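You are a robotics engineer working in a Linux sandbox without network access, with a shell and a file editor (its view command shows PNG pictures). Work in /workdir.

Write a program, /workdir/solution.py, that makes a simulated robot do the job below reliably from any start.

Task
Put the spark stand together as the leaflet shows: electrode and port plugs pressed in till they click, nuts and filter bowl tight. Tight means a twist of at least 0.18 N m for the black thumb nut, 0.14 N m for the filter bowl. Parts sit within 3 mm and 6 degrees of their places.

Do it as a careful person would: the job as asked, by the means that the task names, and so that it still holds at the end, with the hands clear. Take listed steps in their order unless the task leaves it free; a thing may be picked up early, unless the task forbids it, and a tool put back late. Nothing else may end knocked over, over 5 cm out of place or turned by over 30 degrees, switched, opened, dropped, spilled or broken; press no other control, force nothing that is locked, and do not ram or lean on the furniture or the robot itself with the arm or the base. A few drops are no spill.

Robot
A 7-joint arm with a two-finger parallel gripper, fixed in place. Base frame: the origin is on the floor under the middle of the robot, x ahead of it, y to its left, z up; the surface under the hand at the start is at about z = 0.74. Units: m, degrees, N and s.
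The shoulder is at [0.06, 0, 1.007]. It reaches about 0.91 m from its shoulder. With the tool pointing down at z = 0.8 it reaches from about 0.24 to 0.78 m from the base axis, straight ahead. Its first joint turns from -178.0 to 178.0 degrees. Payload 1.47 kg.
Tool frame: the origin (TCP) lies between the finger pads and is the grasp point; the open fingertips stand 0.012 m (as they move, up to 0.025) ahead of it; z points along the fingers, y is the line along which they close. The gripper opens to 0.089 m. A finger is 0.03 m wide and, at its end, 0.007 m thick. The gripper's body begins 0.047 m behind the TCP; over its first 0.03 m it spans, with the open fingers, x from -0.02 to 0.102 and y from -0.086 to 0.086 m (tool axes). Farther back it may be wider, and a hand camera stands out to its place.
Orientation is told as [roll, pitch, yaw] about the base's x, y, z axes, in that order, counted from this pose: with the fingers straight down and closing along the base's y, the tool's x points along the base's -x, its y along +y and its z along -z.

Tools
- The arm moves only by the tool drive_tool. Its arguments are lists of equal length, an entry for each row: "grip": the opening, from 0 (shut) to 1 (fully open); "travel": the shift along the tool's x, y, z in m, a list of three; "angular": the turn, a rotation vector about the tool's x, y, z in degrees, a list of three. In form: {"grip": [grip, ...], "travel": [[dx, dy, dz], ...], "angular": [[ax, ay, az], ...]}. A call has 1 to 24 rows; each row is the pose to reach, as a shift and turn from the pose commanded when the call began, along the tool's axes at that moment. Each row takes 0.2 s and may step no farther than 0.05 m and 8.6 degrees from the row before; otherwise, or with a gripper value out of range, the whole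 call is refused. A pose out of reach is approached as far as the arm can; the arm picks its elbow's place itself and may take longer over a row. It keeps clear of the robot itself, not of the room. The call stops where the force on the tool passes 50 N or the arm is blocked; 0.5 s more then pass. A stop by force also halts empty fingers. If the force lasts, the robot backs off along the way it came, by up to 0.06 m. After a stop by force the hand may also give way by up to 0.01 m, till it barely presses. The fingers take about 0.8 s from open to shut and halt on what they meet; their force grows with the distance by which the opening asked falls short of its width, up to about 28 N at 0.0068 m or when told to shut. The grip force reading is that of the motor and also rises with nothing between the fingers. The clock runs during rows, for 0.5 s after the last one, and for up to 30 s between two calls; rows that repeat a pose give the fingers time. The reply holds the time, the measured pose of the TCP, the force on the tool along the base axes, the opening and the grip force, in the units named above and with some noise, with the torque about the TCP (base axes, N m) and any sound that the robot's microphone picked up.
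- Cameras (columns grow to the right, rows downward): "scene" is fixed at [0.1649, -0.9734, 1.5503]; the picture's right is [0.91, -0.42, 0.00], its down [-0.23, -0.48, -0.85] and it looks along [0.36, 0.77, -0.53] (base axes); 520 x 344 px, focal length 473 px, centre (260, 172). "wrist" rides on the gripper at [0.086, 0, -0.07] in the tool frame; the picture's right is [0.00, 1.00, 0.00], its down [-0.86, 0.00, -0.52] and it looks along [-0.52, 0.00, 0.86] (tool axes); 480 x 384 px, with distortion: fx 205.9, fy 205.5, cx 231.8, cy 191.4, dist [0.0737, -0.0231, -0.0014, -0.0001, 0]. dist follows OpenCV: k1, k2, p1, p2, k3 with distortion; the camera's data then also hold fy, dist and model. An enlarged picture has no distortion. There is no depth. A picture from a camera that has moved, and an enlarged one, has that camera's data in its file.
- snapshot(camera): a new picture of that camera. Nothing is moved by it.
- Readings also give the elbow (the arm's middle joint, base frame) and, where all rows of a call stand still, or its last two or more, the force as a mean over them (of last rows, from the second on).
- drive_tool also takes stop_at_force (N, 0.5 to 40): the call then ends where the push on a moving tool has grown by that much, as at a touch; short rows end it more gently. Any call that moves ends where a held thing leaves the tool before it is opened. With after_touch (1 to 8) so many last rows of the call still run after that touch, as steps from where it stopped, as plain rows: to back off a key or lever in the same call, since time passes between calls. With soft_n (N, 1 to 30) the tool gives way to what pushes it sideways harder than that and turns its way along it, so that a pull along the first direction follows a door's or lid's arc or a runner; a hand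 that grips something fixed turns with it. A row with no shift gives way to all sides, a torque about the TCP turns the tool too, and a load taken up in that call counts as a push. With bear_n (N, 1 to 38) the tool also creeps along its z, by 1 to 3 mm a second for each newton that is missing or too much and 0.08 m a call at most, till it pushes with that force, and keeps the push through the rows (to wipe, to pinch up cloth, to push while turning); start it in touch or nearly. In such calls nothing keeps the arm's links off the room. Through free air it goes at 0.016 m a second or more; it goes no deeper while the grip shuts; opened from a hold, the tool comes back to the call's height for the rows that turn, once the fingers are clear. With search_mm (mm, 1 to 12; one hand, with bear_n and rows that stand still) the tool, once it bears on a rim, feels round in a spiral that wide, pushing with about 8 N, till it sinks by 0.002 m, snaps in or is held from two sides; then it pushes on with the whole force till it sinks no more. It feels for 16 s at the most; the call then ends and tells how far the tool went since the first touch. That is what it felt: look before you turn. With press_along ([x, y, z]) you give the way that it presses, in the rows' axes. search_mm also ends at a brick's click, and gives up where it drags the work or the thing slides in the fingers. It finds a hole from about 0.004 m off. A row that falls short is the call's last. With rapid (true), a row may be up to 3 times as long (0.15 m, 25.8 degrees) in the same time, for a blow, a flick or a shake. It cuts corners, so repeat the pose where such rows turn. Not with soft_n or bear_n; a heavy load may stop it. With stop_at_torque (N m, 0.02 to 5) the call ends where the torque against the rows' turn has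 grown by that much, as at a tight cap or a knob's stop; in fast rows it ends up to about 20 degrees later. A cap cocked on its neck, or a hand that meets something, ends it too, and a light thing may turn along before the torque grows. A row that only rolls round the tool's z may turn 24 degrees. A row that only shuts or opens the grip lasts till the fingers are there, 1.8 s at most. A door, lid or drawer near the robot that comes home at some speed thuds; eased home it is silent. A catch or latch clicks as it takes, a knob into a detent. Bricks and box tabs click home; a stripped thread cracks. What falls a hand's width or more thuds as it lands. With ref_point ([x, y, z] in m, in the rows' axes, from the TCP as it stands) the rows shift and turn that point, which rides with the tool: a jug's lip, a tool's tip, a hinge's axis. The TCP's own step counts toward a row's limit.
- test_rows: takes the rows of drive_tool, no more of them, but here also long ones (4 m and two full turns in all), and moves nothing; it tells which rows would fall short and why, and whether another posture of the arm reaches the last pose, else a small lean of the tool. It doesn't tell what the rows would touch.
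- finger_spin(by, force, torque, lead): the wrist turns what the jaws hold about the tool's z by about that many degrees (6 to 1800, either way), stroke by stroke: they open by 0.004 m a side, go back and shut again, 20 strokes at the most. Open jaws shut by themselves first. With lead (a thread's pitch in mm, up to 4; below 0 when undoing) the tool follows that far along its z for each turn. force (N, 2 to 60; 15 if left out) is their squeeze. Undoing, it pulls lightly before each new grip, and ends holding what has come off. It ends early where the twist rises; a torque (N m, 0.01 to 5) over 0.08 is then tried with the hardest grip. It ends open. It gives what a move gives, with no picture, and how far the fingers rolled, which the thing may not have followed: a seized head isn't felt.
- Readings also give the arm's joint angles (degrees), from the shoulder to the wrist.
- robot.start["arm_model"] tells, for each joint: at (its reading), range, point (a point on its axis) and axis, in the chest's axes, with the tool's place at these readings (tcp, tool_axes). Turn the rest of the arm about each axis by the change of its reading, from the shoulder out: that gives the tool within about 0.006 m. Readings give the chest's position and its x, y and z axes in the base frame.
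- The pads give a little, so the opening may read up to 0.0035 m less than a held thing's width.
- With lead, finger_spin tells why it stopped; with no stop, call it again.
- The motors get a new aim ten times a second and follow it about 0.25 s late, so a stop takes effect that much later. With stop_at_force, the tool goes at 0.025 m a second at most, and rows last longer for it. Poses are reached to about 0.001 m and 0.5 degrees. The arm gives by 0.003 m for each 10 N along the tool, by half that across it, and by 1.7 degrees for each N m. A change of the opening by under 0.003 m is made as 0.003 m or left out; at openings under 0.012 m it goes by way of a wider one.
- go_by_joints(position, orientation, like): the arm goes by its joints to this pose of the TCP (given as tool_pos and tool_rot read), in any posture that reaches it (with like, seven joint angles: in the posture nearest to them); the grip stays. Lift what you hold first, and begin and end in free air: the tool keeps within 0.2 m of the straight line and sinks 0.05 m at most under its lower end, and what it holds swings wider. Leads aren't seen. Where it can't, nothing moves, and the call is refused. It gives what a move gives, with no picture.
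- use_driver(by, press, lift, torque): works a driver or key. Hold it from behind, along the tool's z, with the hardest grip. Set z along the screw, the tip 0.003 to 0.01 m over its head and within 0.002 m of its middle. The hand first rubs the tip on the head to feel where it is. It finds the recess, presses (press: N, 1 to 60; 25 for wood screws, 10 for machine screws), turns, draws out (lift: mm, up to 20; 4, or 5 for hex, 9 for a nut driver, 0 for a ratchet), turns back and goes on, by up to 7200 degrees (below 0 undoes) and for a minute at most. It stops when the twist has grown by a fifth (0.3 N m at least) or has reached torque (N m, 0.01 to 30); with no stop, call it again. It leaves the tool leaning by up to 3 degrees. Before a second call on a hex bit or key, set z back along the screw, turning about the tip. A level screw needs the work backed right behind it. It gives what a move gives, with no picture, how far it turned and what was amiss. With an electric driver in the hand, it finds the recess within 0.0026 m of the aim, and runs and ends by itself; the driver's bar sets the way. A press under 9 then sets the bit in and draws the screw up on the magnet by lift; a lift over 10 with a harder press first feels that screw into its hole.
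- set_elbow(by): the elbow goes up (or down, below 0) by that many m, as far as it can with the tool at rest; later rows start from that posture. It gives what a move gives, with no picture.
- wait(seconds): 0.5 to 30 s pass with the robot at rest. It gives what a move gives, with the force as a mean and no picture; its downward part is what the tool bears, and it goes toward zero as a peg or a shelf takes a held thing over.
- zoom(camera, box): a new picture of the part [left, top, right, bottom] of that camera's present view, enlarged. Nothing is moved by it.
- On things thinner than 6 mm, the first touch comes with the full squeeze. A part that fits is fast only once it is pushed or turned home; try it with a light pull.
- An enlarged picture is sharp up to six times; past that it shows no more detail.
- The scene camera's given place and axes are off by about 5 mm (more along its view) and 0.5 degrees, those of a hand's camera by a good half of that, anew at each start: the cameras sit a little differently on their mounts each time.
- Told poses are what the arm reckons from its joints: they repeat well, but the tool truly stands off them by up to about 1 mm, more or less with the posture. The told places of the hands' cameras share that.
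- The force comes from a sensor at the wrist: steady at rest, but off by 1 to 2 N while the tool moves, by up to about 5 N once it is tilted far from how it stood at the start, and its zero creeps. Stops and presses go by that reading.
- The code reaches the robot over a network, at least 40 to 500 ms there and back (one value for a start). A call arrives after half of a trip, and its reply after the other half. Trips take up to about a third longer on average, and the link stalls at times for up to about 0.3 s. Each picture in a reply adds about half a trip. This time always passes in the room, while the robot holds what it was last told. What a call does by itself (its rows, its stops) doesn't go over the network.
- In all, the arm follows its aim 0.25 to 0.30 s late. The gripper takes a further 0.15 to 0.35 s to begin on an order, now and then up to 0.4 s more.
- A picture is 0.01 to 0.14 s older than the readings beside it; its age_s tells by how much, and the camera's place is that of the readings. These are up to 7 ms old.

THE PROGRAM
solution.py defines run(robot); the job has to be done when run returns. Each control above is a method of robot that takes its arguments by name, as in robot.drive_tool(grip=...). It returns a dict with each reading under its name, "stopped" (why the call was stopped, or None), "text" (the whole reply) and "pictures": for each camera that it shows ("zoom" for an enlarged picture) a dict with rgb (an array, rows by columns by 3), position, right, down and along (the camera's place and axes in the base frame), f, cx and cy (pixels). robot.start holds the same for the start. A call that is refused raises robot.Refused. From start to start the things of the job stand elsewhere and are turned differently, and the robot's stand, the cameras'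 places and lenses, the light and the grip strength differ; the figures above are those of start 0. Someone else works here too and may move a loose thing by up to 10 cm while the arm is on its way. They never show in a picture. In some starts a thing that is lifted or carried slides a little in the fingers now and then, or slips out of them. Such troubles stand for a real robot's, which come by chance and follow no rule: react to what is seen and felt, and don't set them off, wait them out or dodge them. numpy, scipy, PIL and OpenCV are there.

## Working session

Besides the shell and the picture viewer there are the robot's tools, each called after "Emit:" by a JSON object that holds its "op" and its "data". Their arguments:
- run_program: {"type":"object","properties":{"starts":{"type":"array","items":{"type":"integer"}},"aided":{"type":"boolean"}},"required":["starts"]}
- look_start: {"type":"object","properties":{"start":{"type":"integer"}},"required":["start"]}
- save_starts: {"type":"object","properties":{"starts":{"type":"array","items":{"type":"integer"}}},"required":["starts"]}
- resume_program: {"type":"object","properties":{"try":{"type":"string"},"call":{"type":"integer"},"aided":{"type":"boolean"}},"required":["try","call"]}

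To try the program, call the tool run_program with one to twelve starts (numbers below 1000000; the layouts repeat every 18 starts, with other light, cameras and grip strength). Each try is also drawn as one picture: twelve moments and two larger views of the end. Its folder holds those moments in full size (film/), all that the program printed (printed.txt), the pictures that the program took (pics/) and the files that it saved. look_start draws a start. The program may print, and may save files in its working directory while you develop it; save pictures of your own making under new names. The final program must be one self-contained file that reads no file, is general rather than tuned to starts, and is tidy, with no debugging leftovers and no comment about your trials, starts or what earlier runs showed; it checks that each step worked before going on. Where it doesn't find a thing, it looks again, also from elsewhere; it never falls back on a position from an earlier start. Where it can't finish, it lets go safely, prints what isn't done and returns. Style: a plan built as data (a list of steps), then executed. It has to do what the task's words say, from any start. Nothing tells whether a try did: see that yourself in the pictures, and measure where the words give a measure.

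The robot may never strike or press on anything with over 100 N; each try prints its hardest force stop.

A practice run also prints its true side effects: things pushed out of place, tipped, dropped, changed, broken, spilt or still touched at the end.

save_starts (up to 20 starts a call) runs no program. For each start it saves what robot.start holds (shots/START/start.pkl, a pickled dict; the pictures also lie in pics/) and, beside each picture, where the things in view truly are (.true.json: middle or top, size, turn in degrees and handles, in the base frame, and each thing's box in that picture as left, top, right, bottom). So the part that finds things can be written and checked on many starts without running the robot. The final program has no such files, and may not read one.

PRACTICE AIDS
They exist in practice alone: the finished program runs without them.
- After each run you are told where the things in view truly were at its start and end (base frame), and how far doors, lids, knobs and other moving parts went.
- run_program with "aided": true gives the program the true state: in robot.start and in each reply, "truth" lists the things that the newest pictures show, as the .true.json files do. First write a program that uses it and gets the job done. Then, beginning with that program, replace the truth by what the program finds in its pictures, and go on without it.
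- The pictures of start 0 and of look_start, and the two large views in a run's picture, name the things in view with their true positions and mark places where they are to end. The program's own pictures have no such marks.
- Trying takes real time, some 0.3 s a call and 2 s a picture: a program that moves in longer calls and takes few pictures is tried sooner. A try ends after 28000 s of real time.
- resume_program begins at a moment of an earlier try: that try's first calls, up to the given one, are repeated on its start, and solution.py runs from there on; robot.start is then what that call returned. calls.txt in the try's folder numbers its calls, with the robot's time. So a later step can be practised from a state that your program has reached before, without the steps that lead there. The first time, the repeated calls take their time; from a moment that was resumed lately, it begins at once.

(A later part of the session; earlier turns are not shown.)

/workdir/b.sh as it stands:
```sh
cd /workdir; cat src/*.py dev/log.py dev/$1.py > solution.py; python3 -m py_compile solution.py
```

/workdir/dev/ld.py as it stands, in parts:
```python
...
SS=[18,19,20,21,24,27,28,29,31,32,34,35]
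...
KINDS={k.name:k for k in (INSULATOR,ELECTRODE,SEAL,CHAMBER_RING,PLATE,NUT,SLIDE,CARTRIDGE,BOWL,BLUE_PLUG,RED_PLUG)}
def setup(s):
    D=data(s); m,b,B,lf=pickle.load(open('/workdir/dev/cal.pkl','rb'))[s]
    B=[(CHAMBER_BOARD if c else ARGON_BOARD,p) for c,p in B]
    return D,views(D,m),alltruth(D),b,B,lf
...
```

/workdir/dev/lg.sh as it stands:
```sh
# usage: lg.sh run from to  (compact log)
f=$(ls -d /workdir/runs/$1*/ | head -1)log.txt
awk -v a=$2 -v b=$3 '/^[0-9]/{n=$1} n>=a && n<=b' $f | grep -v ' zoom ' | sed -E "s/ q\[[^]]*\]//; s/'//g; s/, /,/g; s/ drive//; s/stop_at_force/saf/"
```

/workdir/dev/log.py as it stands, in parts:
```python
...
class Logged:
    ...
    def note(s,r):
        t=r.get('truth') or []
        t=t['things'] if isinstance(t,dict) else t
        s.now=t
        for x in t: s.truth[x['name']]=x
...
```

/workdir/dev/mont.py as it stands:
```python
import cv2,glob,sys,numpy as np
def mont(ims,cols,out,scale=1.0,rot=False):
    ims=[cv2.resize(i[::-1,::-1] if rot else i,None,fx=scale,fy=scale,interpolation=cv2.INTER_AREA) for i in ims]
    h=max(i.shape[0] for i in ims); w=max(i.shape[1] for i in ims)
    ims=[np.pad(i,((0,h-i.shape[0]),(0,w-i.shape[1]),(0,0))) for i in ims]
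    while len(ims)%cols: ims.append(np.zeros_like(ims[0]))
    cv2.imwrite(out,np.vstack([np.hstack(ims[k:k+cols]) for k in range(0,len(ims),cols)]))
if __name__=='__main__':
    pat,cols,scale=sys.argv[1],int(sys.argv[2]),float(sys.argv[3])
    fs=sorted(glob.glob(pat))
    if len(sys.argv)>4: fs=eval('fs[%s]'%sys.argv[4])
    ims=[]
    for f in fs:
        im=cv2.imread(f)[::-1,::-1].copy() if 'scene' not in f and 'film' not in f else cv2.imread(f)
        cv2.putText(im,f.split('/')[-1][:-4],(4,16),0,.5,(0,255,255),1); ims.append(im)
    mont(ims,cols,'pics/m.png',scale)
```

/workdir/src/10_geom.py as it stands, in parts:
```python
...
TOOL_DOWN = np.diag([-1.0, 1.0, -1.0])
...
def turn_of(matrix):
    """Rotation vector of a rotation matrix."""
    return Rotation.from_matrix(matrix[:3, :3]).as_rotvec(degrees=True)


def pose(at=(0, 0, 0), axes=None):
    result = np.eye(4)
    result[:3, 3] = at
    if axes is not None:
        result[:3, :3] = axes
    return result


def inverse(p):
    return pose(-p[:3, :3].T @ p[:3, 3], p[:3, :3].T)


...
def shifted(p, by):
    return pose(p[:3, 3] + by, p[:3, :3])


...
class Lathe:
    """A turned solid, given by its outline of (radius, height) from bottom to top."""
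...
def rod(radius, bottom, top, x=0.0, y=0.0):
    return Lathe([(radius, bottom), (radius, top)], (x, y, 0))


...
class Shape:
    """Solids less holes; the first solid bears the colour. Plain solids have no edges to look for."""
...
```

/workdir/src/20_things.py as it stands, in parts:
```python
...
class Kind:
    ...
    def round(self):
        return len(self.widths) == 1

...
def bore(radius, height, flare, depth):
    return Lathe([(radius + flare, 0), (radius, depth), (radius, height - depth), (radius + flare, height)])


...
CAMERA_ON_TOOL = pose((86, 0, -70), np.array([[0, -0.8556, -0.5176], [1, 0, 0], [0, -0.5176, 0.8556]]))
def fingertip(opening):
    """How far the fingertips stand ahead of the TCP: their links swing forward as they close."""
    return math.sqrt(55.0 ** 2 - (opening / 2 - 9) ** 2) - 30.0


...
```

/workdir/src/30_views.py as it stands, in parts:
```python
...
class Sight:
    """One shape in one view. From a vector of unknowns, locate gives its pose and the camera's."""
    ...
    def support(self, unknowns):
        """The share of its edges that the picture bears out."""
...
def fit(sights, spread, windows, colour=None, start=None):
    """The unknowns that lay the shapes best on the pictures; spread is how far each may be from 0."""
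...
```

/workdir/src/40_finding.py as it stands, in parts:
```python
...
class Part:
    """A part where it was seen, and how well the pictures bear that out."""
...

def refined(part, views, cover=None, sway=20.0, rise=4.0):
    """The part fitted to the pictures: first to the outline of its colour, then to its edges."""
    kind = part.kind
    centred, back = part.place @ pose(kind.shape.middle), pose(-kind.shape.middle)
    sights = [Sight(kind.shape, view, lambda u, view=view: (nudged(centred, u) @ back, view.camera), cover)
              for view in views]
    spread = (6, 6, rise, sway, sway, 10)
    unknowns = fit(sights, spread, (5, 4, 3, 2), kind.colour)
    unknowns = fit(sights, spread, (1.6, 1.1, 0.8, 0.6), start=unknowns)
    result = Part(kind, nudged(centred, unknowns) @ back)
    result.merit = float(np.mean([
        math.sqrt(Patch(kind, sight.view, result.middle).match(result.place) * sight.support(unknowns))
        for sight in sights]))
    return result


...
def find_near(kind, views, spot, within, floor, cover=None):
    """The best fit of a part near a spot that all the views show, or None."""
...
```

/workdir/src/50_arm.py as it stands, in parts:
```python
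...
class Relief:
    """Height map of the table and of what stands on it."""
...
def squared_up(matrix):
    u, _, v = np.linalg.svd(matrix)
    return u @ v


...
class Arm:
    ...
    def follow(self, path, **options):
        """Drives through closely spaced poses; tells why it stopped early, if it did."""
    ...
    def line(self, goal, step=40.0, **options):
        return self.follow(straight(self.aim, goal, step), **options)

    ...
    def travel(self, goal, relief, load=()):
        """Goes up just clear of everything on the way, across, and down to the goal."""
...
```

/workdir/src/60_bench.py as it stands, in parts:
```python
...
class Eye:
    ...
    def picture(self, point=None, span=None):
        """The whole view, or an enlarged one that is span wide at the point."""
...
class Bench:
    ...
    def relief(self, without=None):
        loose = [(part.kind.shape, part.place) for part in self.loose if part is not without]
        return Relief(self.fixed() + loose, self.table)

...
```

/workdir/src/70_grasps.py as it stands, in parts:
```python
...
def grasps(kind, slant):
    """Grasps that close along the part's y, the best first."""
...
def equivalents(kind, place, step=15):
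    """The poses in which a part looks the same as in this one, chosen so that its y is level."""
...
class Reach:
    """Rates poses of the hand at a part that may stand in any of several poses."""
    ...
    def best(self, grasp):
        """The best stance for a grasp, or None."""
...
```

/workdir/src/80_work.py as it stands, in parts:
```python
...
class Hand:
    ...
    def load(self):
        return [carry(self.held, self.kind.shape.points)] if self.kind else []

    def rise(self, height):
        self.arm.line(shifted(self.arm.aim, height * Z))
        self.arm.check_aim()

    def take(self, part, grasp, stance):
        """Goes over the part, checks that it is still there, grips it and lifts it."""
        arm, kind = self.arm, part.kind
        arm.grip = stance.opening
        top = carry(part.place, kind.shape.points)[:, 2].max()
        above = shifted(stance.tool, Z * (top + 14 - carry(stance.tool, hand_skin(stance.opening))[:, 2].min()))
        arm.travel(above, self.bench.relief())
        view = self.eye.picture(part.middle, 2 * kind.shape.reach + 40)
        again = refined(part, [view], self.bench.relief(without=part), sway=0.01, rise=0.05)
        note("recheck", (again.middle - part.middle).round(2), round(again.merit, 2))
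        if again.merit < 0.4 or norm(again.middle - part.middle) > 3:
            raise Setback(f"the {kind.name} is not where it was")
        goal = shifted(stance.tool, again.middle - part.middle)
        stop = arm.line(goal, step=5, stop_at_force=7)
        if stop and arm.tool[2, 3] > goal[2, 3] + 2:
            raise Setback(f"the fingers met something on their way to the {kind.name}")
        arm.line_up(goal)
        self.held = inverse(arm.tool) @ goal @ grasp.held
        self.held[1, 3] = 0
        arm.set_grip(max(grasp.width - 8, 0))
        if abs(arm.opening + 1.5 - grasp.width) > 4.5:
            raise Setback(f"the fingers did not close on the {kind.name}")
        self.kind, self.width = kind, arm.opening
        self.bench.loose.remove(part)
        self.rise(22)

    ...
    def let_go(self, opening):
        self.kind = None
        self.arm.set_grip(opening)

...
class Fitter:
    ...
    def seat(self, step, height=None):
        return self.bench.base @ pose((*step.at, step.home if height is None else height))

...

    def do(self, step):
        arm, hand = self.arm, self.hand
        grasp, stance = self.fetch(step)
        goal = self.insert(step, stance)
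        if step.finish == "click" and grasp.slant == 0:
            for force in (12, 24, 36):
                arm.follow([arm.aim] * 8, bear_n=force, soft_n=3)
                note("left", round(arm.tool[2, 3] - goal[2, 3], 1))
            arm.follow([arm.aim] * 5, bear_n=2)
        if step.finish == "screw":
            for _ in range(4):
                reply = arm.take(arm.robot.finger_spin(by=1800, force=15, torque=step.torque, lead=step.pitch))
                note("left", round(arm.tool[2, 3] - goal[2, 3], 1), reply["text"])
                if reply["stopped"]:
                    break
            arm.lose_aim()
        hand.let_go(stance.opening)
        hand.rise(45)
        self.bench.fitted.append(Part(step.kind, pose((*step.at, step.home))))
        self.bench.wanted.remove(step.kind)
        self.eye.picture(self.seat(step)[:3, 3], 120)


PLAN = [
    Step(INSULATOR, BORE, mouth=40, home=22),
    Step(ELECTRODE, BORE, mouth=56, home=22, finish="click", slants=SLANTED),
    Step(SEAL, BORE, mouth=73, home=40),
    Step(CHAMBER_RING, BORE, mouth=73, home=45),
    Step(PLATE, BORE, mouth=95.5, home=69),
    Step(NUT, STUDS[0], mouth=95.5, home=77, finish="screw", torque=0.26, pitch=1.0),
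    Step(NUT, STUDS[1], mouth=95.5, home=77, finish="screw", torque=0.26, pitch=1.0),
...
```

Emit:
{"op": "run_program", "data": {"starts": [18], "aided": true}}

```text
start 18: the program ran to its end; ended at 257 s after 115 calls; force stops 0; side effects: none; picture: runs/012_start18/film.png
truly, at the start (base frame, m): spark stand base middle [0.647, 0.01, 0.788], turned -92.0 degrees; ceramic insulator middle [0.54, 0.354, 0.767], turned -96.0 degrees; sealing ring middle [0.632, 0.234, 0.762], turned -91.0 degrees; copper chamber ring middle [0.634, 0.329, 0.762], turned -91.0 degrees; sample table plate middle [0.71, 0.277, 0.764], turned -91.0 degrees; window slide middle [0.64, -0.3, 0.771], turned -90.0 degrees; filter cartridge middle [0.62, -0.167, 0.768], turned -55.0 degrees; brass electrode middle [0.562, 0.23, 0.779], turned -91.0 degrees; black thumb nut middle [0.672, -0.222, 0.757], turned 37.0 degrees; black thumb nut middle [0.712, -0.158, 0.757], turned -8.0 degrees; filter bowl middle [0.566, -0.21, 0.771], turned 2.0 degrees; blue port plug middle [0.544, -0.156, 0.759], turned 72.0 degrees; red port plug middle [0.752, -0.34, 0.759], turned 21.0 degrees; plug stand middle [0.565, -0.262, 0.756], turned -90.0 degrees; plug stand middle [0.565, -0.317, 0.756], turned -90.0 degrees; argon line board middle [0.64, -0.25, 0.75], turned -90.0 degrees
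truly, at the end (base frame, m): spark stand base middle [0.647, 0.01, 0.788], turned -92.0 degrees; sealing ring middle [0.66, 0.062, 0.782], turned -49.0 degrees; sample table plate middle [0.71, 0.277, 0.764], turned -91.0 degrees; window slide middle [0.64, -0.3, 0.771], turned -90.0 degrees; black thumb nut middle [0.672, -0.222, 0.757], turned 37.0 degrees; black thumb nut middle [0.712, -0.158, 0.757], turned -8.0 degrees; red port plug middle [0.752, -0.34, 0.759], turned 21.0 degrees; spark chamber board middle [0.638, 0.278, 0.75], turned -91.0 degrees; electrode rest middle [0.562, 0.23, 0.759], turned -91.0 degrees; spark stand leaflet middle [0.901, 0.002, 0.873], turned -88.0 degrees
Traceback (most recent call last):
  File "solution.py", line 1678, in run
    f.do(st)
    ~~~~^^^^
  File "solution.py", line 1605, in do
    grasp, stance = self.fetch(step)
                    ~~~~~~~~~~^^^^^^
  File "solution.py", line 1547, in fetch
    self.hand.take(part, *move[:2])
    ~~~~~~~~~~~~~~^^^^^^^^^^^^^^^^^
  File "solution.py", line 1458, in take
    raise Setback(f"the {kind.name} is not where it was")
<run_path>.Setback: the sample table plate is not where it was
```

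```bash
cd /workdir; grep '^#' runs/012_start18/log.txt | sed -n '14,200p' | grep -v recheck | sed -E 's/ +/ /g' | cut -c1-330
```

```text
# ===== ceramic insulator
# found ceramic insulator [539.8 353.7 767.9] 0 0.78
# move 0 [0, 0, 2]
# held [ 1.49 -0.11 0.47 0.01 -0.03 -0. ] 0.42 [ 0.22 -0.27 2.28 -0.07 0.2 0. ] 0.71
# base [0.05 0.14 0.21] -0.02 0.77
# miss [0.84 0.24]
# left -1.6 [-0.4 0.05] [ 0.1 0.1 -0.9]
# truth [([0.66, 0.061, 0.779], 0)]
# ===== brass electrode
# found brass electrode [562. 230.5 780.5] 0 0.81
# move 0 [0, 0, 2]
# held [-0.25 0.08 -0.1 -0.03 0. -0. ] 0.72 [-0.7 0.05 -3.29 -0.09 3.85 0. ] 0.45
# base [ 0.23 -0.16 -0.09] -0.02 0.77
# miss [0.12 0.36]
# left 2.1 [0.14 0.3 ] [ 0.3 0. -0.1]
# left 1.8
# left -1.1
# left -1.1
# truth [([0.659, 0.062, 0.789], 0)]
# ===== sealing ring
# found sealing ring [632.2 233.9 763.2] 0 0.85
# move 0 [0, 0, 2]
# held [-0.11 -0.19 -0.36 -0. -0.04 0. ] 0.94 [ 0.02 -0.2 -0.51 -0.02 0.04 0. ] 0.94
# base [-0.04 -0.07 0.25] -0.07 0.73
# miss [0.17 0.18]
# left 0.1 [0.78 0.11] [-0.9 -0.2 2.9]
# truth [([0.661, 0.062, 0.782], 0)]
# ===== copper chamber ring
# found copper chamber ring [634.1 328.8 763.1] 0 0.89
# move 0 [0, 0, 2]
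# held [-0.52 -0.25 0.2 -0.04 -0.13 -0. ] 0.94 [-0.79 -0.25 0.42 -0.07 -0.43 -0. ] 0.96
# base [-0.18 -0.12 0.23] -0.07 0.72
# miss [-0.12 -0.02]
# left 1.0 [1.03 0.14] [ 0.1 -0.2 0.2]
# truth [([0.658, 0.061, 0.797], 0)]
# ===== sample table plate
# found sample table plate [710.3 277.5 764.8] 0 0.82
# move 0 [0, 13, 6]
# Traceback (most recent call last):
```

```bash
cd /workdir; grep recheck runs/012_start18/log.txt | tail -1; python3 dev/mont.py 'runs/012_start18/pics/*zoom.png' 4 0.62 '-4:'; tail -12 runs/012_start18/calls.txt | tr '\n' ';'; sh dev/lg.sh 012 60 70 | grep bear| cut -c1-220
```

```text
# recheck [ 0.05 -3.17 -0.01] 0.68
104 234.6 s drive_tool;105 235.8 s drive_tool;106 241.5 s drive_tool;107 243.3 s drive_tool;108 244.8 s drive_tool;109 245.2 s zoom;110 248.3 s drive_tool;111 248.8 s zoom;112 252.2 s drive_tool;113 252.7 s zoom;114 256.3 s drive_tool;115 256.8 s zoom;63 159.3 {n: 8,g: 4.0,d: [0.0,0.0,0.0],bear_n: 12,soft_n: 3} -> [660.9,62.3,823.8] [0.2,0.0,-122.1] F[-2.92,0.14,9.92] T[0.01,0.05,0.01] o12.1 g18.8 
64 161.9 {n: 8,g: 4.0,d: [0.0,0.0,0.0],bear_n: 24,soft_n: 3} -> [660.2,62.2,820.9] [0.1,0.1,-122.1] F[-4.88,-0.06,20.39] T[0.02,0.24,-0.02] o12.1 g19.6 {heard: snap}
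65 164.5 {n: 8,g: 4.0,d: [0.0,0.0,0.0],bear_n: 36,soft_n: 3} -> [660.1,62.2,820.9] [0.2,0.2,-122.1] F[-4.44,-0.43,33.22] T[0.11,0.4,-0.02] o12.1 g18.5 
66 166.5 {n: 5,g: 4.0,d: [0.0,0.0,0.0],bear_n: 2} -> [657.7,61.4,822.4] [0.2,0.0,-122.1] F[8.33,0.82,10.34] T[0.01,-0.36,0.02] o12.1 g19.4 {heard: pop}
```

View /workdir/pics/m.png

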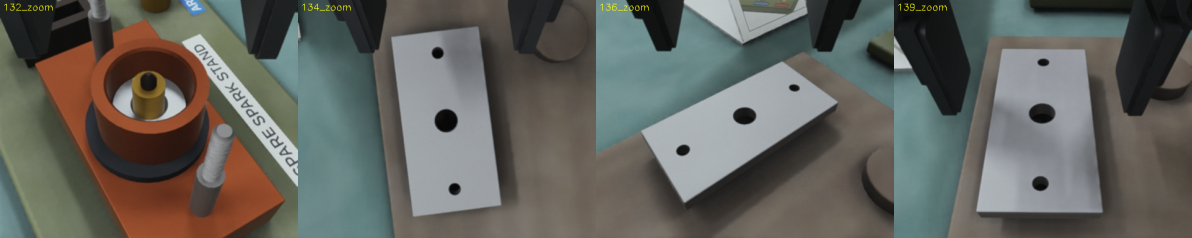

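```bash
cd /workdir; python3 - <<'E'
p='/workdir/src/40_finding.py'; s=open(p).read()
s=s.replace('''def refined(part, views, cover=None, sway=20.0, rise=4.0):
''','''def refined(part, views, cover=None, sway=20.0, rise=4.0, rough=(5, 4, 3, 2)):
''').replace("unknowns = fit(sights, spread, (5, 4, 3, 2), kind.colour)","unknowns = fit(sights, spread, rough, kind.colour)")
open(p,'w').write(s)
p='/workdir/src/80_work.py'; s=open(p).read()
s=s.replace("sway=0.01, rise=0.05)","sway=0.01, rise=0.05, rough=())")
a=s.index("            for force in (12, 24, 36):"); b=s.index('        if step.finish == "screw":')
s=s[:a]+'''            self.press(goal)
'''+s[b:]
s=s.replace('''    def do(self, step):''','''    def press(self, goal):
        arm = self.arm
        arm.heard = ""
        for force in (10, 17, 24, 31, 38):
            arm.follow([arm.aim] * 7, bear_n=force, soft_n=3)
            note("left", round(arm.tool[2, 3] - goal[2, 3], 1), arm.heard)
            if "snap" in arm.heard:
                break
        arm.line(shifted(arm.aim, Z * 0.22 * arm.force[2]), step=1, soft_n=2)

    def do(self, step):''')
s=s.replace('''        hand.let_go(stance.opening)
        hand.rise(45)
''','''        hand.let_go(stance.opening)
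        hand.rise(45)
        if step.finish == "click" and grasp.slant != 0:
            part = Part(step.kind, self.seat(step, step.home + 3))
            g = grasps(step.kind, 0)[0]
            st = Reach(arm, equivalents(step.kind, part.place), self.bench.relief(), (12,)).best(g)
            arm.grip = 0
            top = pose(self.seat(step, step.home + 28 + fingertip(0))[:3, 3], st.tool[:3, :3])
            arm.travel(shifted(top, 15 * Z), self.bench.relief())
            self.eye.picture(self.seat(step)[:3, 3], 80)
            arm.line(top, step=1.5, stop_at_force=4)
            self.press(top)
            hand.rise(45)
''')
open(p,'w').write(s)
E
sh b.sh x1
```

```text
(no output)
```

Emit:
{"op": "run_program", "data": {"starts": [18], "aided": true}}

```text
start 18: the program ran to its end; ended at 896 s after 357 calls; force stops 0; side effects: none; picture: runs/013_start18/film.png
truly, at the start (base frame, m): spark stand base middle [0.647, 0.01, 0.788], turned -92.0 degrees; ceramic insulator middle [0.54, 0.354, 0.767], turned -96.0 degrees; sealing ring middle [0.632, 0.234, 0.762], turned -91.0 degrees; copper chamber ring middle [0.634, 0.329, 0.762], turned -91.0 degrees; sample table plate middle [0.71, 0.277, 0.764], turned -91.0 degrees; window slide middle [0.64, -0.3, 0.771], turned -90.0 degrees; filter cartridge middle [0.62, -0.167, 0.768], turned -55.0 degrees; brass electrode middle [0.562, 0.23, 0.779], turned -91.0 degrees; black thumb nut middle [0.672, -0.222, 0.757], turned 37.0 degrees; black thumb nut middle [0.712, -0.158, 0.757], turned -8.0 degrees; filter bowl middle [0.566, -0.21, 0.771], turned 2.0 degrees; blue port plug middle [0.544, -0.156, 0.759], turned 72.0 degrees; red port plug middle [0.752, -0.34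, 0.759], turned 21.0 degrees; plug stand middle [0.565, -0.262, 0.756], turned -90.0 degrees; plug stand middle [0.565, -0.317, 0.756], turned -90.0 degrees; argon line board middle [0.64, -0.25, 0.75], turned -90.0 degrees
truly, at the end (base frame, m): spark stand base middle [0.647, 0.01, 0.788], turned -92.0 degrees; sealing ring middle [0.743, 0.025, 0.742], turned -19.0 degrees; sample table plate middle [0.659, 0.061, 0.812], turned -92.0 degrees; window slide middle [0.666, -0.021, 0.779], turned 88.0 degrees; brass electrode middle [0.647, 0.03, 0.786], turned 106.0 degrees; black thumb nut middle [0.658, 0.021, 0.83], turned -126.0 degrees; black thumb nut middle [0.661, 0.101, 0.83], turned -145.0 degrees; filter bowl middle [0.666, -0.079, 0.791], turned -36.0 degrees; blue port plug middle [0.627, -0.04, 0.765], turned -43.0 degrees; red port plug middle [0.602, -0.081, 0.772], turned 167.0 degrees; argon line board middle [0.64, -0.25, 0.75], turned -90.0 degrees; plug stand middle [0.565, -0.262, 0.756], turned -90.0 degrees; plug stand middle [0.565, -0.317, 0.756], turned -90.0 degrees; spark stand leaflet middle [0.901, 0.002, 0.873], turned -88.0 degrees; electrode rest middle [0.562, 0.23, 0.759], turned -91.0 degrees; spark chamber board middle [0.638, 0.278, 0.75], turned -91.0 degrees
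```

```bash
cd /workdir; grep '^#' runs/013_start18/log.txt | sed -n '/=== sample/,$p' | grep -v recheck | sed -E 's/ +/ /g' | cut -c1-420
```

```text
# ===== sample table plate
# found sample table plate [710.1 277.2 764.8] 0 0.85
# move 0 [0, 12, 6]
# held [-0.57 -0.11 0.41 -0.02 0.13 -0.03] 0.81 [-3.73 -0.05 1.14 -0.09 1.55 -0.15] 0.5
# base [-0.13 -0.16 0.15] -0.16 0.9
# miss [-0.28 0.29]
# left 17.5 [0.26 0.19] [ 0. -0.4 -1.8]
# truth [([0.659, 0.061, 0.827], 11)]
# ===== black thumb nut
# found black thumb nut [ 711.8 -157.4 758.4] 0 0.82
# move 0 [0, 1, 0]
# held [ 0.32 0.04 0.24 0.01 0.03 -0. ] 0.62 [ 0.32 0.09 0.48 0.04 1.51 -0. ] 0.76
# base [-0.07 -0.11 -0.07] -0.03 0.49
# miss [-1.03 0.07]
# left 10.4 [-0.62 0.66] [ 0. -0.2 0.3]
# left 19.6 clock: 378.6
# truth [([0.672, -0.222, 0.757], 0), ([0.661, 0.102, 0.832], 8)]
# ===== black thumb nut
# found black thumb nut [ 672.1 -221.3 758.8] 0 0.81
# move 0 [0, 0, 0]
# held [-0.43 -0.01 0.07 -0. 0.04 0. ] 0.78 [-0. -0.02 -0.23 -0.01 1.54 0. ] 0.88
# base [-0.04 -0.08 -0.25] 0.01 0.65
# miss [-0.21 -0.12]
# left 16.1 [0.16 0.13] [-0.1 0.1 -0.1]
# left 16.4 clock: 436.3
# truth [([0.658, 0.021, 0.83], 0), ([0.661, 0.101, 0.83], 0)]
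# ===== window slide
# found window slide [ 640. -299.6 771.7] 0 0.81
# move 0 [0, 3, 4]
# held [ 0.62 -0.02 0.23 0.02 -0.01 -0.01] 0.57 [-0.28 0.01 0.67 0.01 -1.03 -0.02] 0.55
# base [-0.03 -0.08 0. ] 0.12 0.73
# miss [-0.26 -0.15]
# left 19.1 [-0.68 -1.05] [ 0.4 -0.3 -0.5]
# truth [([0.666, -0.021, 0.779], 0)]
# ===== filter cartridge
# found filter cartridge [ 619.9 -166.4 769.3] 0 0.77
# move 0 [0, 0, 0]
# held [-0.3 0.02 -0.05 -0.02 -0.01 0. ] 0.58 [-0.24 0.02 -0.11 -0.03 -0.75 -0. ] 0.6
# base [-0.12 -0.08 -0.22] 0.2 0.71
# miss [-0.42 -0.24]
# left 0.9 [0.24 0.13] [ 0.3 -0.3 0.2]
# truth [([0.666, -0.079, 0.789], 0)]
# ===== filter bowl
# found filter bowl [ 565.6 -209.4 771.7] 89 0.81
# turn -45 [10, 10, 5]
# held [-0.53 -0. -0.18 -0.01 0.02 0.01] 0.32 [-5.79 0.01 5.42 0.02 1. -0.02] 0.5
# found filter bowl [ 440.9 -109. 766.9] 0 0.64
# move 0 [0, 0, 0]
# held [-0.51 -0.13 0.4 0.08 0.04 -0. ] 0.69 [-1.35 -0.1 0.98 0.13 1.9 -0. ] 0.77
# base [ 0.14 0.03 -0.07] 0.16 0.78
# miss [-0.51 -0.76]
# left 5.8 [-0.58 -0.35] [0.4 0. 0. ]
# left 1.0 clock: 664.2
# truth [([0.666, -0.079, 0.791], 0)]
# ===== blue port plug
# found blue port plug [ 543.4 -155.2 759.8] 89 0.84
# move 55 [30, 15, 8]
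# held [ 1.05 -0. 0.23 -0. -0.01 -0. ] 0.43 [ 1.43 -0.04 3.77 -0.02 7.99 -0.02] 0.85
# base [ 0.13 -0.52 -0.05] 0.07 0.81
# miss [ 0.16 -0.07]
# left 5.8 [0.03 0.07] [-0.1 0.3 1.9]
# left -18.7 
# left -18.7 
# left -18.7 
# left -18.7 
# left -18.7 
# truth [([0.627, -0.04, 0.765], 90)]
# ===== red port plug
# found red port plug [ 751.8 -340.2 759.8] 91 0.85
# turn 110 [21, 20, 7]
# held [ 0.25 0.03 0.04 0. 0.02 -0.01] 0.52 [ 0.35 0.04 0.59 0.01 -3.27 -0.02] 0.69
# found red port plug [479.6 -63.6 749.8] 88 0.8
# turn -90 [13, 4, 11]
# held [-0.21 0.08 -0.08 -0. 0.01 0.02] 0.52 [-0.84 0.08 1.3 0. 3.36 0.05] 0.62
# found red port plug [379.5 -83.6 749.9] 91 0.85
# turn 90 [13, 11, 4]
# held [-0.31 0.01 -0.07 -0. 0.01 0. ] 0.32 [-1.93 0.02 0.2 0. 1.68 0. ] 0.42
# found red port plug [479.5 -4.1 750.1] 87 0.79
# move 55 [30, 5, 8]
# held [ 0.59 -0. 0.17 0. 0. 0. ] 0.42 [-2.81 0.03 3.99 0. -2.31 0. ] 0.86
# base [ 0.28 0.08 -0.04] 0.13 0.81
# miss [0.07 0.24]
# left -2.2 [0.36 0.03] [0.2 0.4 1.3]
# left 0.3 
# left 0.1 
# left -0.0 
# left -0.8 snap
# truth [([0.602, -0.081, 0.772], 0)]
```

```bash
cd /workdir; grep -n '=====' runs/013_start18/log.txt | tr '\n' ' '; sed -n '/=== brass/,/=== seal/p' runs/013_start18/log.txt | sed -E "s/ q\[[^]]*\]//; s/'//g; s/, /,/g" | tail -16 | cut -c1-220; sed -n '/=== sample/,/=== window/p' runs/013_start18/log.txt | sed -E "s/ q\[[^]]*\]//; s/'//g; s/, /,/g" | grep -E 'stopped|finge|^[a-z]' | cut -c1-600 | head -40
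```

```text
39:# ===== ceramic insulator 66:# ===== brass electrode 104:# ===== sealing ring 135:# ===== copper chamber ring 163:# ===== sample table plate 191:# ===== black thumb nut 238:# ===== black thumb nut 282:# ===== window slide 311:# ===== filter cartridge 339:# ===== filter bowl 406:# ===== blue port plug 449:# ===== red port plug 59 151.6 drive {n: 7,g: 4.0,d: [0.0,0.0,0.0],bear_n: 10,soft_n: 3} -> [662.9,63.7,856.8] [0.0,0.2,-137.1] F[-1.3,0.48,8.11] T[0.06,0.05,0.01] o12.1 g19.3 
# left 31.2 
60 154.0 drive {n: 7,g: 4.0,d: [0.0,0.0,0.0],bear_n: 17,soft_n: 3} -> [664.5,64.9,853.9] [0.0,0.4,-137.1] F[-2.24,0.93,14.03] T[0.09,0.14,0.01] o12.1 g19.2 
# left 28.3 
61 156.4 drive {n: 7,g: 4.0,d: [0.0,0.0,0.0],bear_n: 24,soft_n: 3} -> [663.8,65.0,842.5] [0.2,0.3,-137.1] F[-3.54,0.8,17.05] T[0.0,0.17,0.01] o11.7 g19.3 
# left 16.9 
62 158.8 drive {n: 7,g: 4.0,d: [0.0,0.0,0.0],bear_n: 31,soft_n: 3} -> [659.7,61.6,821.0] [0.1,0.1,-137.2] F[-6.95,-1.75,19.9] T[-0.01,0.5,0.04] o11.7 g18.9 
# left -4.6 
63 161.2 drive {n: 7,g: 4.0,d: [0.0,0.0,0.0],bear_n: 38,soft_n: 3} -> [659.4,61.6,821.1] [0.5,0.8,-137.2] F[-5.2,-0.84,35.04] T[0.02,0.53,-0.01] o11.7 g19.3 
# left -4.5 
64 163.8 drive {n: 8,g: 4.0,d: [0.1,0.1,-7.7],soft_n: 2} -> [659.3,61.5,821.1] [0.5,0.9,-137.2] F[0.6,-0.3,25.8] T[0.02,0.32,0.02] o11.7 g19.1 
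65 166.2 drive {n: 2,g: 24.0,d: [0.0,0.0,0.0]} -> [659.5,62.0,821.1] [0.4,0.8,-137.2] F[-0.15,0.0,0.33] T[-0.01,0.01,0.02] o24.2 g0.0 
66 167.7 drive {n: 2,g: 24.0,d: [0.7,0.4,-45.0]} -> [652.5,61.1,845.4] [-0.1,0.1,-137.2] F[0.0,0.1,0.0] T[0.0,0.0,0.01] o24.2 g0.1 
67 zoom {camera: wrist,box: [166.981,124.124,314.073,241.797]}
# truth [([0.652,0.054,0.814],30)]
# ===== sealing ring
124 270.6 drive {n: 21,g: 44.0,d: [-0.1,-0.6,31.5],stop_at_force: 4} -> [659.4,62.3,847.3] [1.1,0.1,-92.1] F[0.0,-0.4,-1.8] T[0.02,0.02,0.01] o51.9 g27.2 {stopped: "stopped in row 12: touch"}
146 310.4 drive {n: 16,g: 19.5,d: [0.3,-0.5,23.5],stop_at_force: 4} -> [660.0,102.1,855.7] [1.3,-0.9,-167.1] F[0.0,-0.2,0.3] T[0.03,0.02,0.0] o27.7 g27.7 {stopped: "stopped in row 11: touch"}
147 378.6 finge {by: 1800,force: 15,torque: 0.26,lead: 1.0} -> [662.0,101.1,864.9] [1.2,-0.6,-168.0] F[0.77,0.49,0.9] T[0.02,0.03,0.0] o0.0 g22.8 {stopped: the grip shut on nothing,fingers rolled: 900.0,strokes: 6}
tool_pos: [0.662,0.1011,0.8649]
tool_rot: [1.2,-0.6,-168.0]
wrist_force: [0.0,-0.1,-0.2]
mean force: [0.77,0.49,0.9]
torque: [0.02,0.03,0.0]
opening: 0.0
gripper_force: 22.8
joint angles: [9.2,33.0,1.0,88.2,-2.1,59.3,-0.9]
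elbow: [0.2609,0.033,1.2241]
chest position: [0.0,0.0,1.007]
chest axes: [[1.0,0.0,0.0],[0.0,1.0,0.0],[0.0,0.0,1.0]]
fingers rolled: 900.0
strokes: 6
stopped: the grip shut on nothing
166 415.7 drive {n: 16,g: 19.5,d: [0.3,0.2,23.5],stop_at_force: 4} -> [658.3,21.6,861.7] [-0.4,-0.5,178.0] F[-0.1,0.1,-0.1] T[0.01,0.03,0.01] o27.7 g27.6 {stopped: "stopped in row 7: touch"}
167 436.3 finge {by: 1800,force: 15,torque: 0.26,lead: 1.0} -> [659.5,16.3,862.0] [-0.5,-0.5,177.6] F[0.19,-0.56,0.56] T[0.02,0.04,0.01] o0.0 g14.3 {stopped: the grip shut on nothing,fingers rolled: 180.0,strokes: 2}
tool_pos: [0.6595,0.0163,0.862]
tool_rot: [-0.5,-0.5,177.6]
wrist_force: [0.2,0.0,-0.2]
mean force: [0.19,-0.56,0.56]
torque: [0.02,0.04,0.01]
opening: 0.0
gripper_force: 14.3
joint angles: [6.5,31.2,-6.2,91.8,4.5,57.7,1.1]
elbow: [0.256,0.0159,1.2301]
chest position: [0.0,0.0,1.007]
chest axes: [[1.0,0.0,0.0],[0.0,1.0,0.0],[0.0,0.0,1.0]]
fingers rolled: 180.0
strokes: 2
stopped: the grip shut on nothing
```

View /workdir/runs/013_start18/film.png

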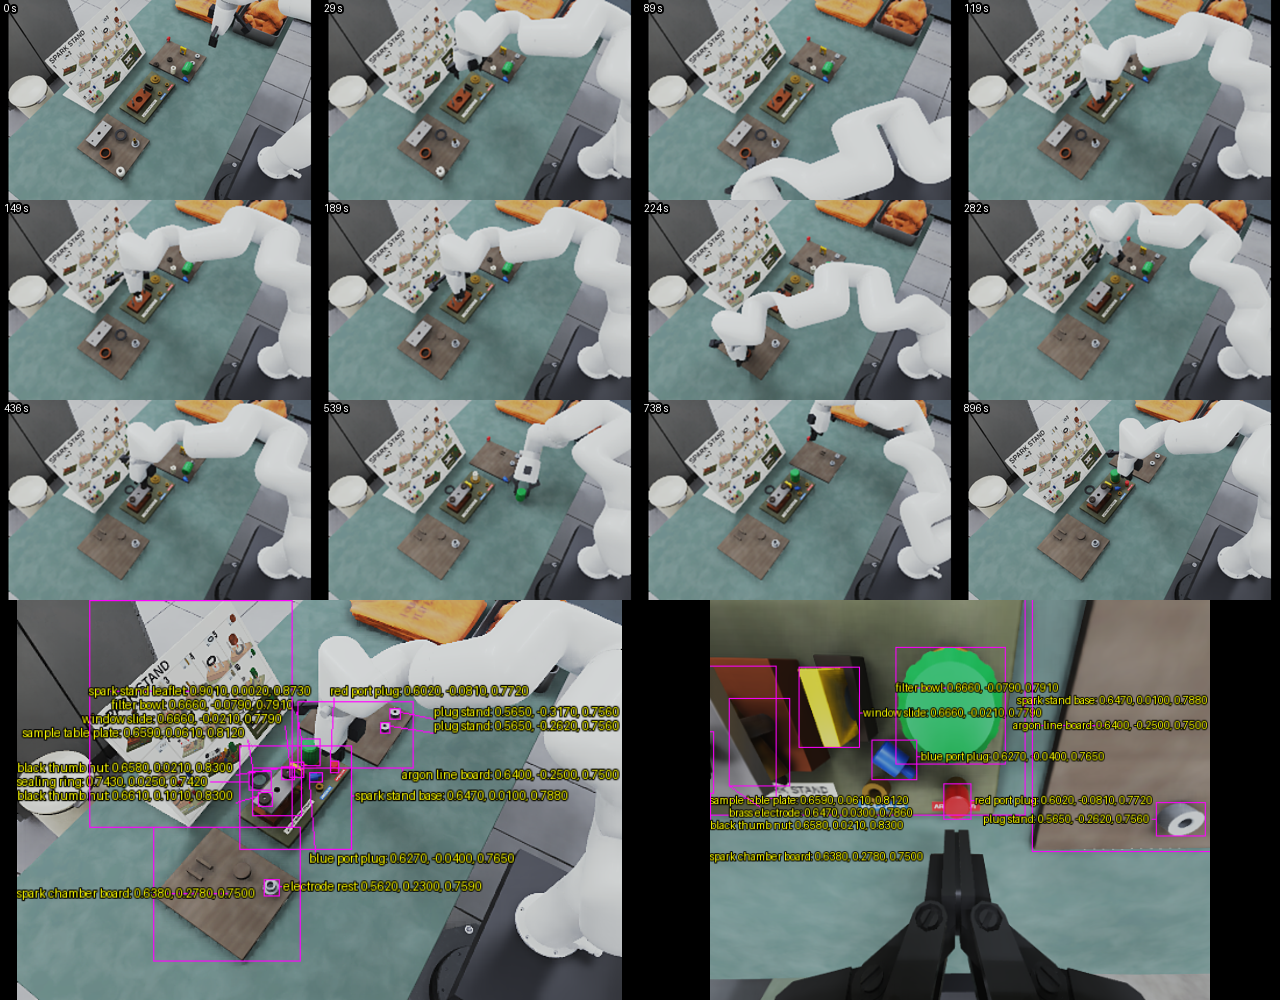

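```bash
cd /workdir; cat > dev/sec.sh <<'E'
# usage: sec.sh run_start 'from-pattern' 'to-pattern'
sed -n "/$2/,/$3/p" $(ls -d /workdir/runs/$1*/ | head -1)log.txt | grep -v ' zoom ' | sed -E "s/ q\[[^]]*\]//; s/'//g; s/, /,/g; s/ drive//; s/stop_at_force/saf/; s/ +/ /g; s/^([0-9]+) [0-9.]+ /\1 /"
E
sh dev/sec.sh 013 '=== brass' '=== seal' | sed -n '4,22p' | cut -c1-200;  sh dev/sec.sh 013 '=== window' '=== filter c' | tail -12 | cut -c1-200; sh dev/sec.sh 013 '=== filter b' '=== blue' | grep -E 'finge' | cut -c1-400; grep zoom runs/013_start18/calls.txt | awk '{print NR-1":"$1}' | tr '\n' ' '
```

```text
# found brass electrode [562.3 230.4 780.5] 0 0.82
# move 0 [0,0,1]
48 {n: 9,g: 30.0,d: [-6.9,6.8,22.4]} -> [562.3,230.5,844.0] [0.0,0.0,-150.0] F[0.1,-0.1,-0.3] T[0.02,0.01,0.01] o30.0 g0.0 
# recheck [ 0.09 -0.23 0. ] 0.8
50 {n: 6,g: 30.0,d: [-0.1,0.3,29.6],saf: 7} -> [562.5,229.8,814.6] [0.0,-0.1,-149.9] F[0.2,0.2,-0.2] T[-0.02,0.04,0.01] o30.0 g0.1 
51 {n: 1,g: 30.0,d: [0.0,0.0,0.0]} -> [562.6,229.9,815.0] [0.0,0.0,-149.9] F[0.12,0.0,-0.2] T[0.0,0.02,0.01] o30.0 g0.0 
52 {n: 2,g: 4.0,d: [0.0,0.0,0.0]} -> [562.6,229.9,815.0] [0.0,0.0,-149.9] F[0.15,-0.1,-0.18] T[0.01,0.01,0.01] o12.1 g18.8 
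53 {n: 1,g: 4.0,d: [0.0,0.0,-22.0]} -> [561.4,229.5,837.0] [0.0,-0.1,-149.9] F[-0.1,0.0,-0.8] T[0.01,0.01,0.01] o12.1 g19.0 
54 {n: 11,g: 4.0,d: [-0.3,194.4,-27.6]} -> [659.5,60.7,864.3] [-0.1,0.3,-137.2] F[0.2,-0.3,-0.6] T[0.04,0.04,0.01] o12.1 g18.8 
# held [ 0.07 -0.03 0.03 -0. -0.01 0. ] 0.29 [-2.77 -0.12 3.18 -0.01 0.04 0. ] 0.45
# base [ 0.04 -0.22 -0.22] 0.04 0.76
57 {n: 1,g: 4.0,d: [2.8,0.1,1.9]} -> [661.7,63.4,862.4] [-0.2,-0.3,-137.2] F[0.1,0.0,-0.7] T[0.02,0.02,0.01] o12.1 g19.6 
# miss [-0.03 0.22]
58 {n: 24,g: 4.0,d: [0.0,0.0,36.0],saf: 4} -> [661.7,63.6,857.0] [-0.2,-0.2,-137.2] F[0.2,0.0,-0.1] T[0.01,0.01,0.01] o12.1 g19.4 {stopped: "stopped in row 7: touch"}
# left 31.4 [0.33 0.46] [ 0.2 0. -0.1]
59 {n: 7,g: 4.0,d: [0.0,0.0,0.0],bear_n: 10,soft_n: 3} -> [662.9,63.7,856.8] [0.0,0.2,-137.1] F[-1.3,0.48,8.11] T[0.06,0.05,0.01] o12.1 g19.3 
# left 31.2 
60 {n: 7,g: 4.0,d: [0.0,0.0,0.0],bear_n: 17,soft_n: 3} -> [664.5,64.9,853.9] [0.0,0.4,-137.1] F[-2.24,0.93,14.03] T[0.09,0.14,0.01] o12.1 g19.2 
# left 28.3 
182 {n: 2,g: 24.0,d: [11.6,-0.9,38.0]} -> [666.6,-21.7,833.9] [0.1,-0.1,-92.3] F[0.4,-0.2,-0.6] T[0.02,0.07,0.02] o32.0 g27.2 
# held [ 0.62 -0.02 0.23 0.02 -0.01 -0.01] 0.57 [-0.28 0.01 0.67 0.01 -1.03 -0.02] 0.55
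# base [-0.03 -0.08 0. ] 0.12 0.73
185 {n: 1,g: 24.0,d: [-0.4,0.1,5.1]} -> [666.3,-22.1,827.9] [-0.2,0.3,-91.7] F[0.5,-0.2,-0.5] T[0.02,0.09,0.02] o32.0 g27.0 
186 {n: 1,g: 24.0,d: [0.0,0.0,0.0]} -> [666.2,-22.1,827.8] [-0.5,0.7,-91.7] F[0.4,-0.1,-0.4] T[0.01,0.08,0.01] o32.0 g27.5 
# miss [-0.26 -0.15]
187 {n: 17,g: 24.0,d: [-0.3,0.2,25.0],saf: 4} -> [665.6,-22.5,824.3] [-0.5,0.7,-91.8] F[0.4,-0.3,-0.5] T[0.05,0.06,0.01] o32.0 g27.7 {stopped: "stopped in row 5: touch"}
# left 19.1 [-0.68 -1.05] [ 0.4 -0.3 -0.5]
188 {n: 2,g: 44.0,d: [0.0,0.0,0.0]} -> [665.9,-22.4,824.7] [-0.4,0.7,-91.7] F[0.42,-0.1,-0.43] T[0.02,0.07,0.02] o44.1 g0.0 
189 {n: 2,g: 44.0,d: [0.5,-0.4,-45.0]} -> [665.0,-22.1,869.8] [-0.4,0.7,-91.7] F[0.1,-0.1,-0.5] T[0.01,0.03,0.01] o44.1 g0.0 
# truth [([0.666,-0.021,0.779],0)]
# ===== filter cartridge
245 finge {by: 1800,force: 15,torque: 0.2,lead: 2.0} -> [666.6,-78.8,816.8] [0.1,-0.3,57.4] F[0.46,-0.03,-0.37] T[0.01,0.06,0.01] o60.8 g0.1 {stopped: the twist at the wrist rose to the torque asked for,fingers rolled: 1038.0,strokes: 8}
fingers rolled: 1038.0
0:2 1:4 2:5 3:6 4:8 5:10 6:12 7:15 8:17 9:19 10:21 11:23 12:25 13:27 14:29 15:31 16:37 17:38 18:43 19:45 20:47 21:49 22:55 23:56 24:67 25:69 26:71 27:73 28:79 29:80 30:89 31:91 32:93 33:95 34:101 35:102 36:108 37:110 38:112 39:114 40:120 41:121 42:127 43:129 44:131 45:133 46:139 47:140 48:150 49:152 50:154 51:156 52:162 53:163 54:170 55:172 56:174 57:176 58:183 59:184 60:190 61:192 62:194 63:196 64:202 65:203 66:209 67:211 68:213 69:215 70:221 71:227 72:229 73:231 74:233 75:239 76:240 77:248 78:250 79:252 80:254 81:260 82:261 83:268 84:277 85:279 86:281 87:283 88:289 89:295 90:297 91:300 92:307 93:313 94:315 95:318 96:324 97:330 98:332 99:334 100:341 101:342 102:349 103:357 
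```

```bash
cd /workdir; cat > dev/t4.py <<'E'
exec(open('/workdir/dev/ld.py').read())
import json,re
run='runs/013_start18'
fs=sorted(glob.glob(run+'/pics/*zoom.json')); print(json.load(open(fs[22])))
tool=None;i=0;out=[]
for l in open(run+'/log.txt'):
    m=re.search(r'-> (\[[^]]*\]) (\[[^]]*\])',l)
    if m: tool=pose(eval(m[1]),Rotation.from_euler('xyz',eval(m[2]),degrees=True).as_matrix()@TOOL_DOWN)
    elif ' zoom ' in l:
        j=json.load(open(fs[i])); c=pose(np.multiply(j['position'],1000),squared_up(np.c_[j['right'],j['down'],j['along']])); b=inverse(tool)@c
        out.append(np.r_[i,b[:3,3],turn_of(b@inverse(CAMERA_ON_TOOL))]); i+=1
out=np.array(out); np.set_printoptions(precision=2)
print(np.median(out,0),out.std(0)); print(out[[16,22,28,58,70,80,86,100]])
ims=[cv2.imread(fs[k][:-4]+'png') for k in (22,58,70,80,86,100,76,83)]
mont(ims,4,'pics/m.png',.8,rot=True)
E
python3 dev/t4.py
```

```text
{'position': [0.7224, 0.1199, 0.9356], 'right': [0.6802, -0.733, -0.0016], 'down': [-0.6286, -0.5844, 0.5133], 'along': [-0.3771, -0.3481, -0.8582], 'f': 818.1, 'cx': 223.8, 'cy': 51.6, 'age_s': 0.083}
[ 51.5   86.22  -0.02 -70.95   0.01   0.05  -0.03] [30.02  0.51  0.37  0.44  0.05  0.05  0.06]
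[[ 16.    86.32  -0.26 -70.5    0.08   0.06   0.01]
 [ 22.    86.75  -0.82 -70.85  -0.01  -0.01  -0.06]
 [ 28.    86.14  -0.02 -71.25  -0.03   0.13  -0.02]
 [ 58.    86.43  -0.25 -70.95  -0.04   0.06  -0.08]
 [ 70.    84.87   0.23 -70.72  -0.06   0.05  -0.03]
 [ 80.    85.32   0.13 -71.08   0.02   0.07  -0.07]
 [ 86.    85.52   0.19 -72.24   0.04   0.06  -0.06]
 [100.    86.76   0.27 -70.49   0.04  -0.04   0.01]]
```

View /workdir/pics/m.png

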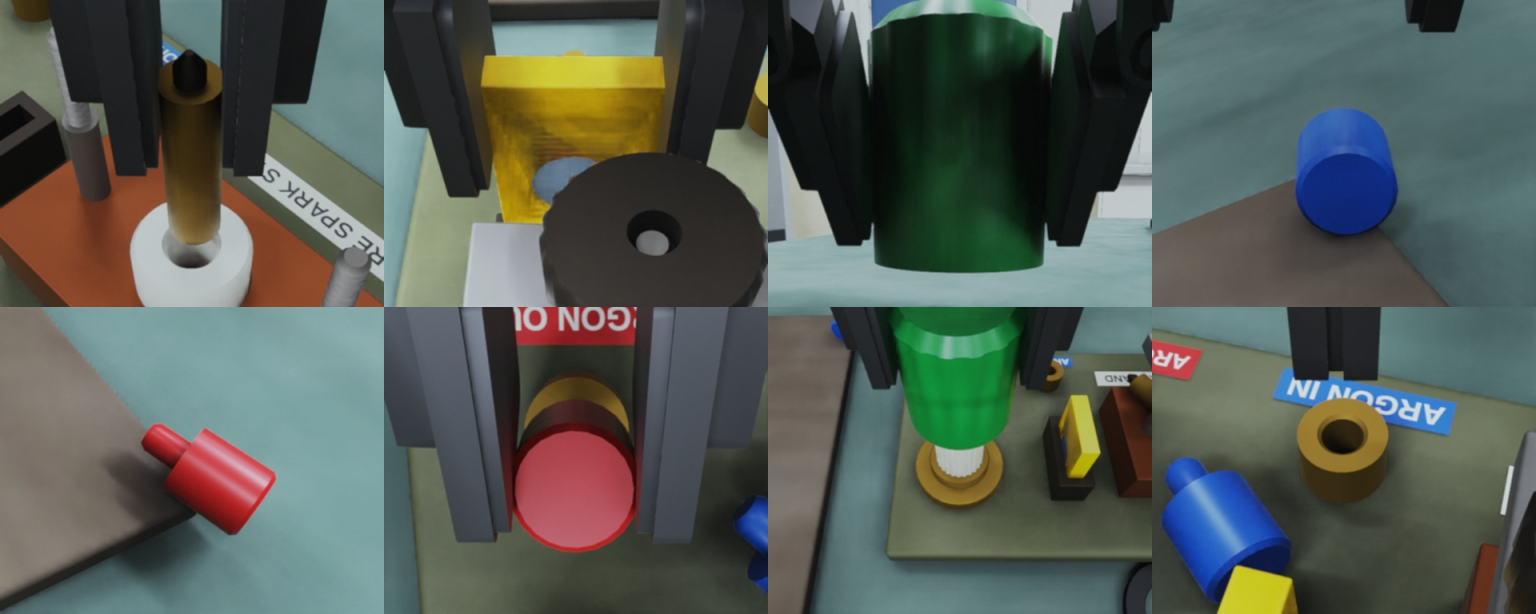

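```bash
cd /workdir; cat > dev/t5.py <<'E'
exec(open('/workdir/dev/ld.py').read())
import dataclasses
from scipy.optimize import least_squares
M={
'plug':(lambda p:Shape([Lathe([(p[0],0),(p[1],p[2]),(p[1],p[3]),(p[4],p[3]),(p[4],p[5]),(p[6],28)])]),[3,4,2,10,9,27,8.3]),
'nut':(lambda p:Shape([Lathe([(p[0],0),(p[0],p[1]),(p[2],p[1]),(p[2],14.9),(p[3],15)])],[rod(p[4],0,15)]),[8.5,5,13.8,13.0,3.2]),
'bowl':(lambda p:Shape([Lathe([(p[0],0),(p[0],p[1]),(p[2],p[3])])],[rod(p[4],0,48)]),[21,49,18,53,16]),
'cartridge':(lambda p:Shape([rod(p[0],0,p[1])],[rod(p[2],0,p[1])]),[11.8,36,5]),
'electrode':(lambda p:Shape([rod(p[0],0,45),Lathe([(p[1],45),(p[1],p[2]),(p[3],p[4])])]),[5.9,3,47.6,.75,51]),
'insulator':(lambda p:Shape([Lathe([(p[0],0),(p[1],p[2]),(p[1],p[3]-p[2]),(p[0],p[3])])],[bore(p[4],p[3],p[5],1.8)]),[13.9,15,2,34,6.2,1]),
}
for name in sys.argv[1:]:
    mk,p=M[name]; p=np.array(p,float); items=[]
    for s in SS:
        D,V,th,b,B,lf=setup(s); floor=Relief(B,740)
        for i,d in enumerate(D[:-1]):
            if name in d['tag'] and D[i+1]['tag']==d['tag'] and np.allclose(d['P'],D[i+1]['P']):
                q=find_near(KINDS[d['tag']],V[i:i+2],d['P'],30,floor)
                if q.merit>.7: items.append([q,V[i:i+2],Relief(B,741) if name=='electrode' else None])
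    def score(p,refit=False):
        sh=mk(p); t=[]
        for it in items:
            q,vs,cv=it
            if refit: it[0]=q=refined(Part(dataclasses.replace(q.kind,shape=sh),q.place),vs,cv,sway=.001 if q.tilt<.1 else 20,rough=())
            t+=[Sight(sh,v,lambda u:(q.place,v.camera),cv).support(0) for v in vs]
        return np.mean(t)
    s0=score(p,True)
    for st in (.4,.2,.2,.1,.1):
        best=score(p,True)
        for j in range(len(p)):
            for sg in (1,-1):
                q=p.copy(); q[j]+=sg*st; sc=score(q)
                if sc>best+.001: best,p=sc,q; break
    print(name,len(items),'%.2f->%.2f'%(s0,best),p.round(2).tolist())
E
python3 dev/t5.py plug bowl cartridge & python3 dev/t5.py nut electrode insulator; wait; cat > dev/t4.py <<'E'
exec(open('/workdir/dev/ld.py').read())
fs=sorted(glob.glob('runs/013_start18/pics/*zoom.png'))
mont([cv2.convertScaleAbs(cv2.imread(fs[k]),alpha=a) for k,a in ((46,1.6),(52,1.6),(54,1.6),(64,1),(73,1),(75,1),(77,1),(81,1))],4,'pics/m.png',.8,rot=True)
E
python3 dev/t4.py
```

```text
plug 22 0.77->0.81 [3.0, 4.0, 1.1, 10.0, 9.0, 27.1, 8.0]
bowl 10 0.72->0.78 [21.0, 49.0, 17.1, 53.0, 17.0]
cartridge 10 0.62->0.67 [11.9, 36.0, 4.6]
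nut 23 0.71->0.75 [8.5, 5.6, 13.6, 13.0, 3.3]
electrode 10 0.84->0.85 [5.9, 2.9, 47.6, 0.75, 51.0]
insulator 11 0.68->0.69 [13.9, 15.0, 1.6, 34.0, 6.2, 1.0]
```

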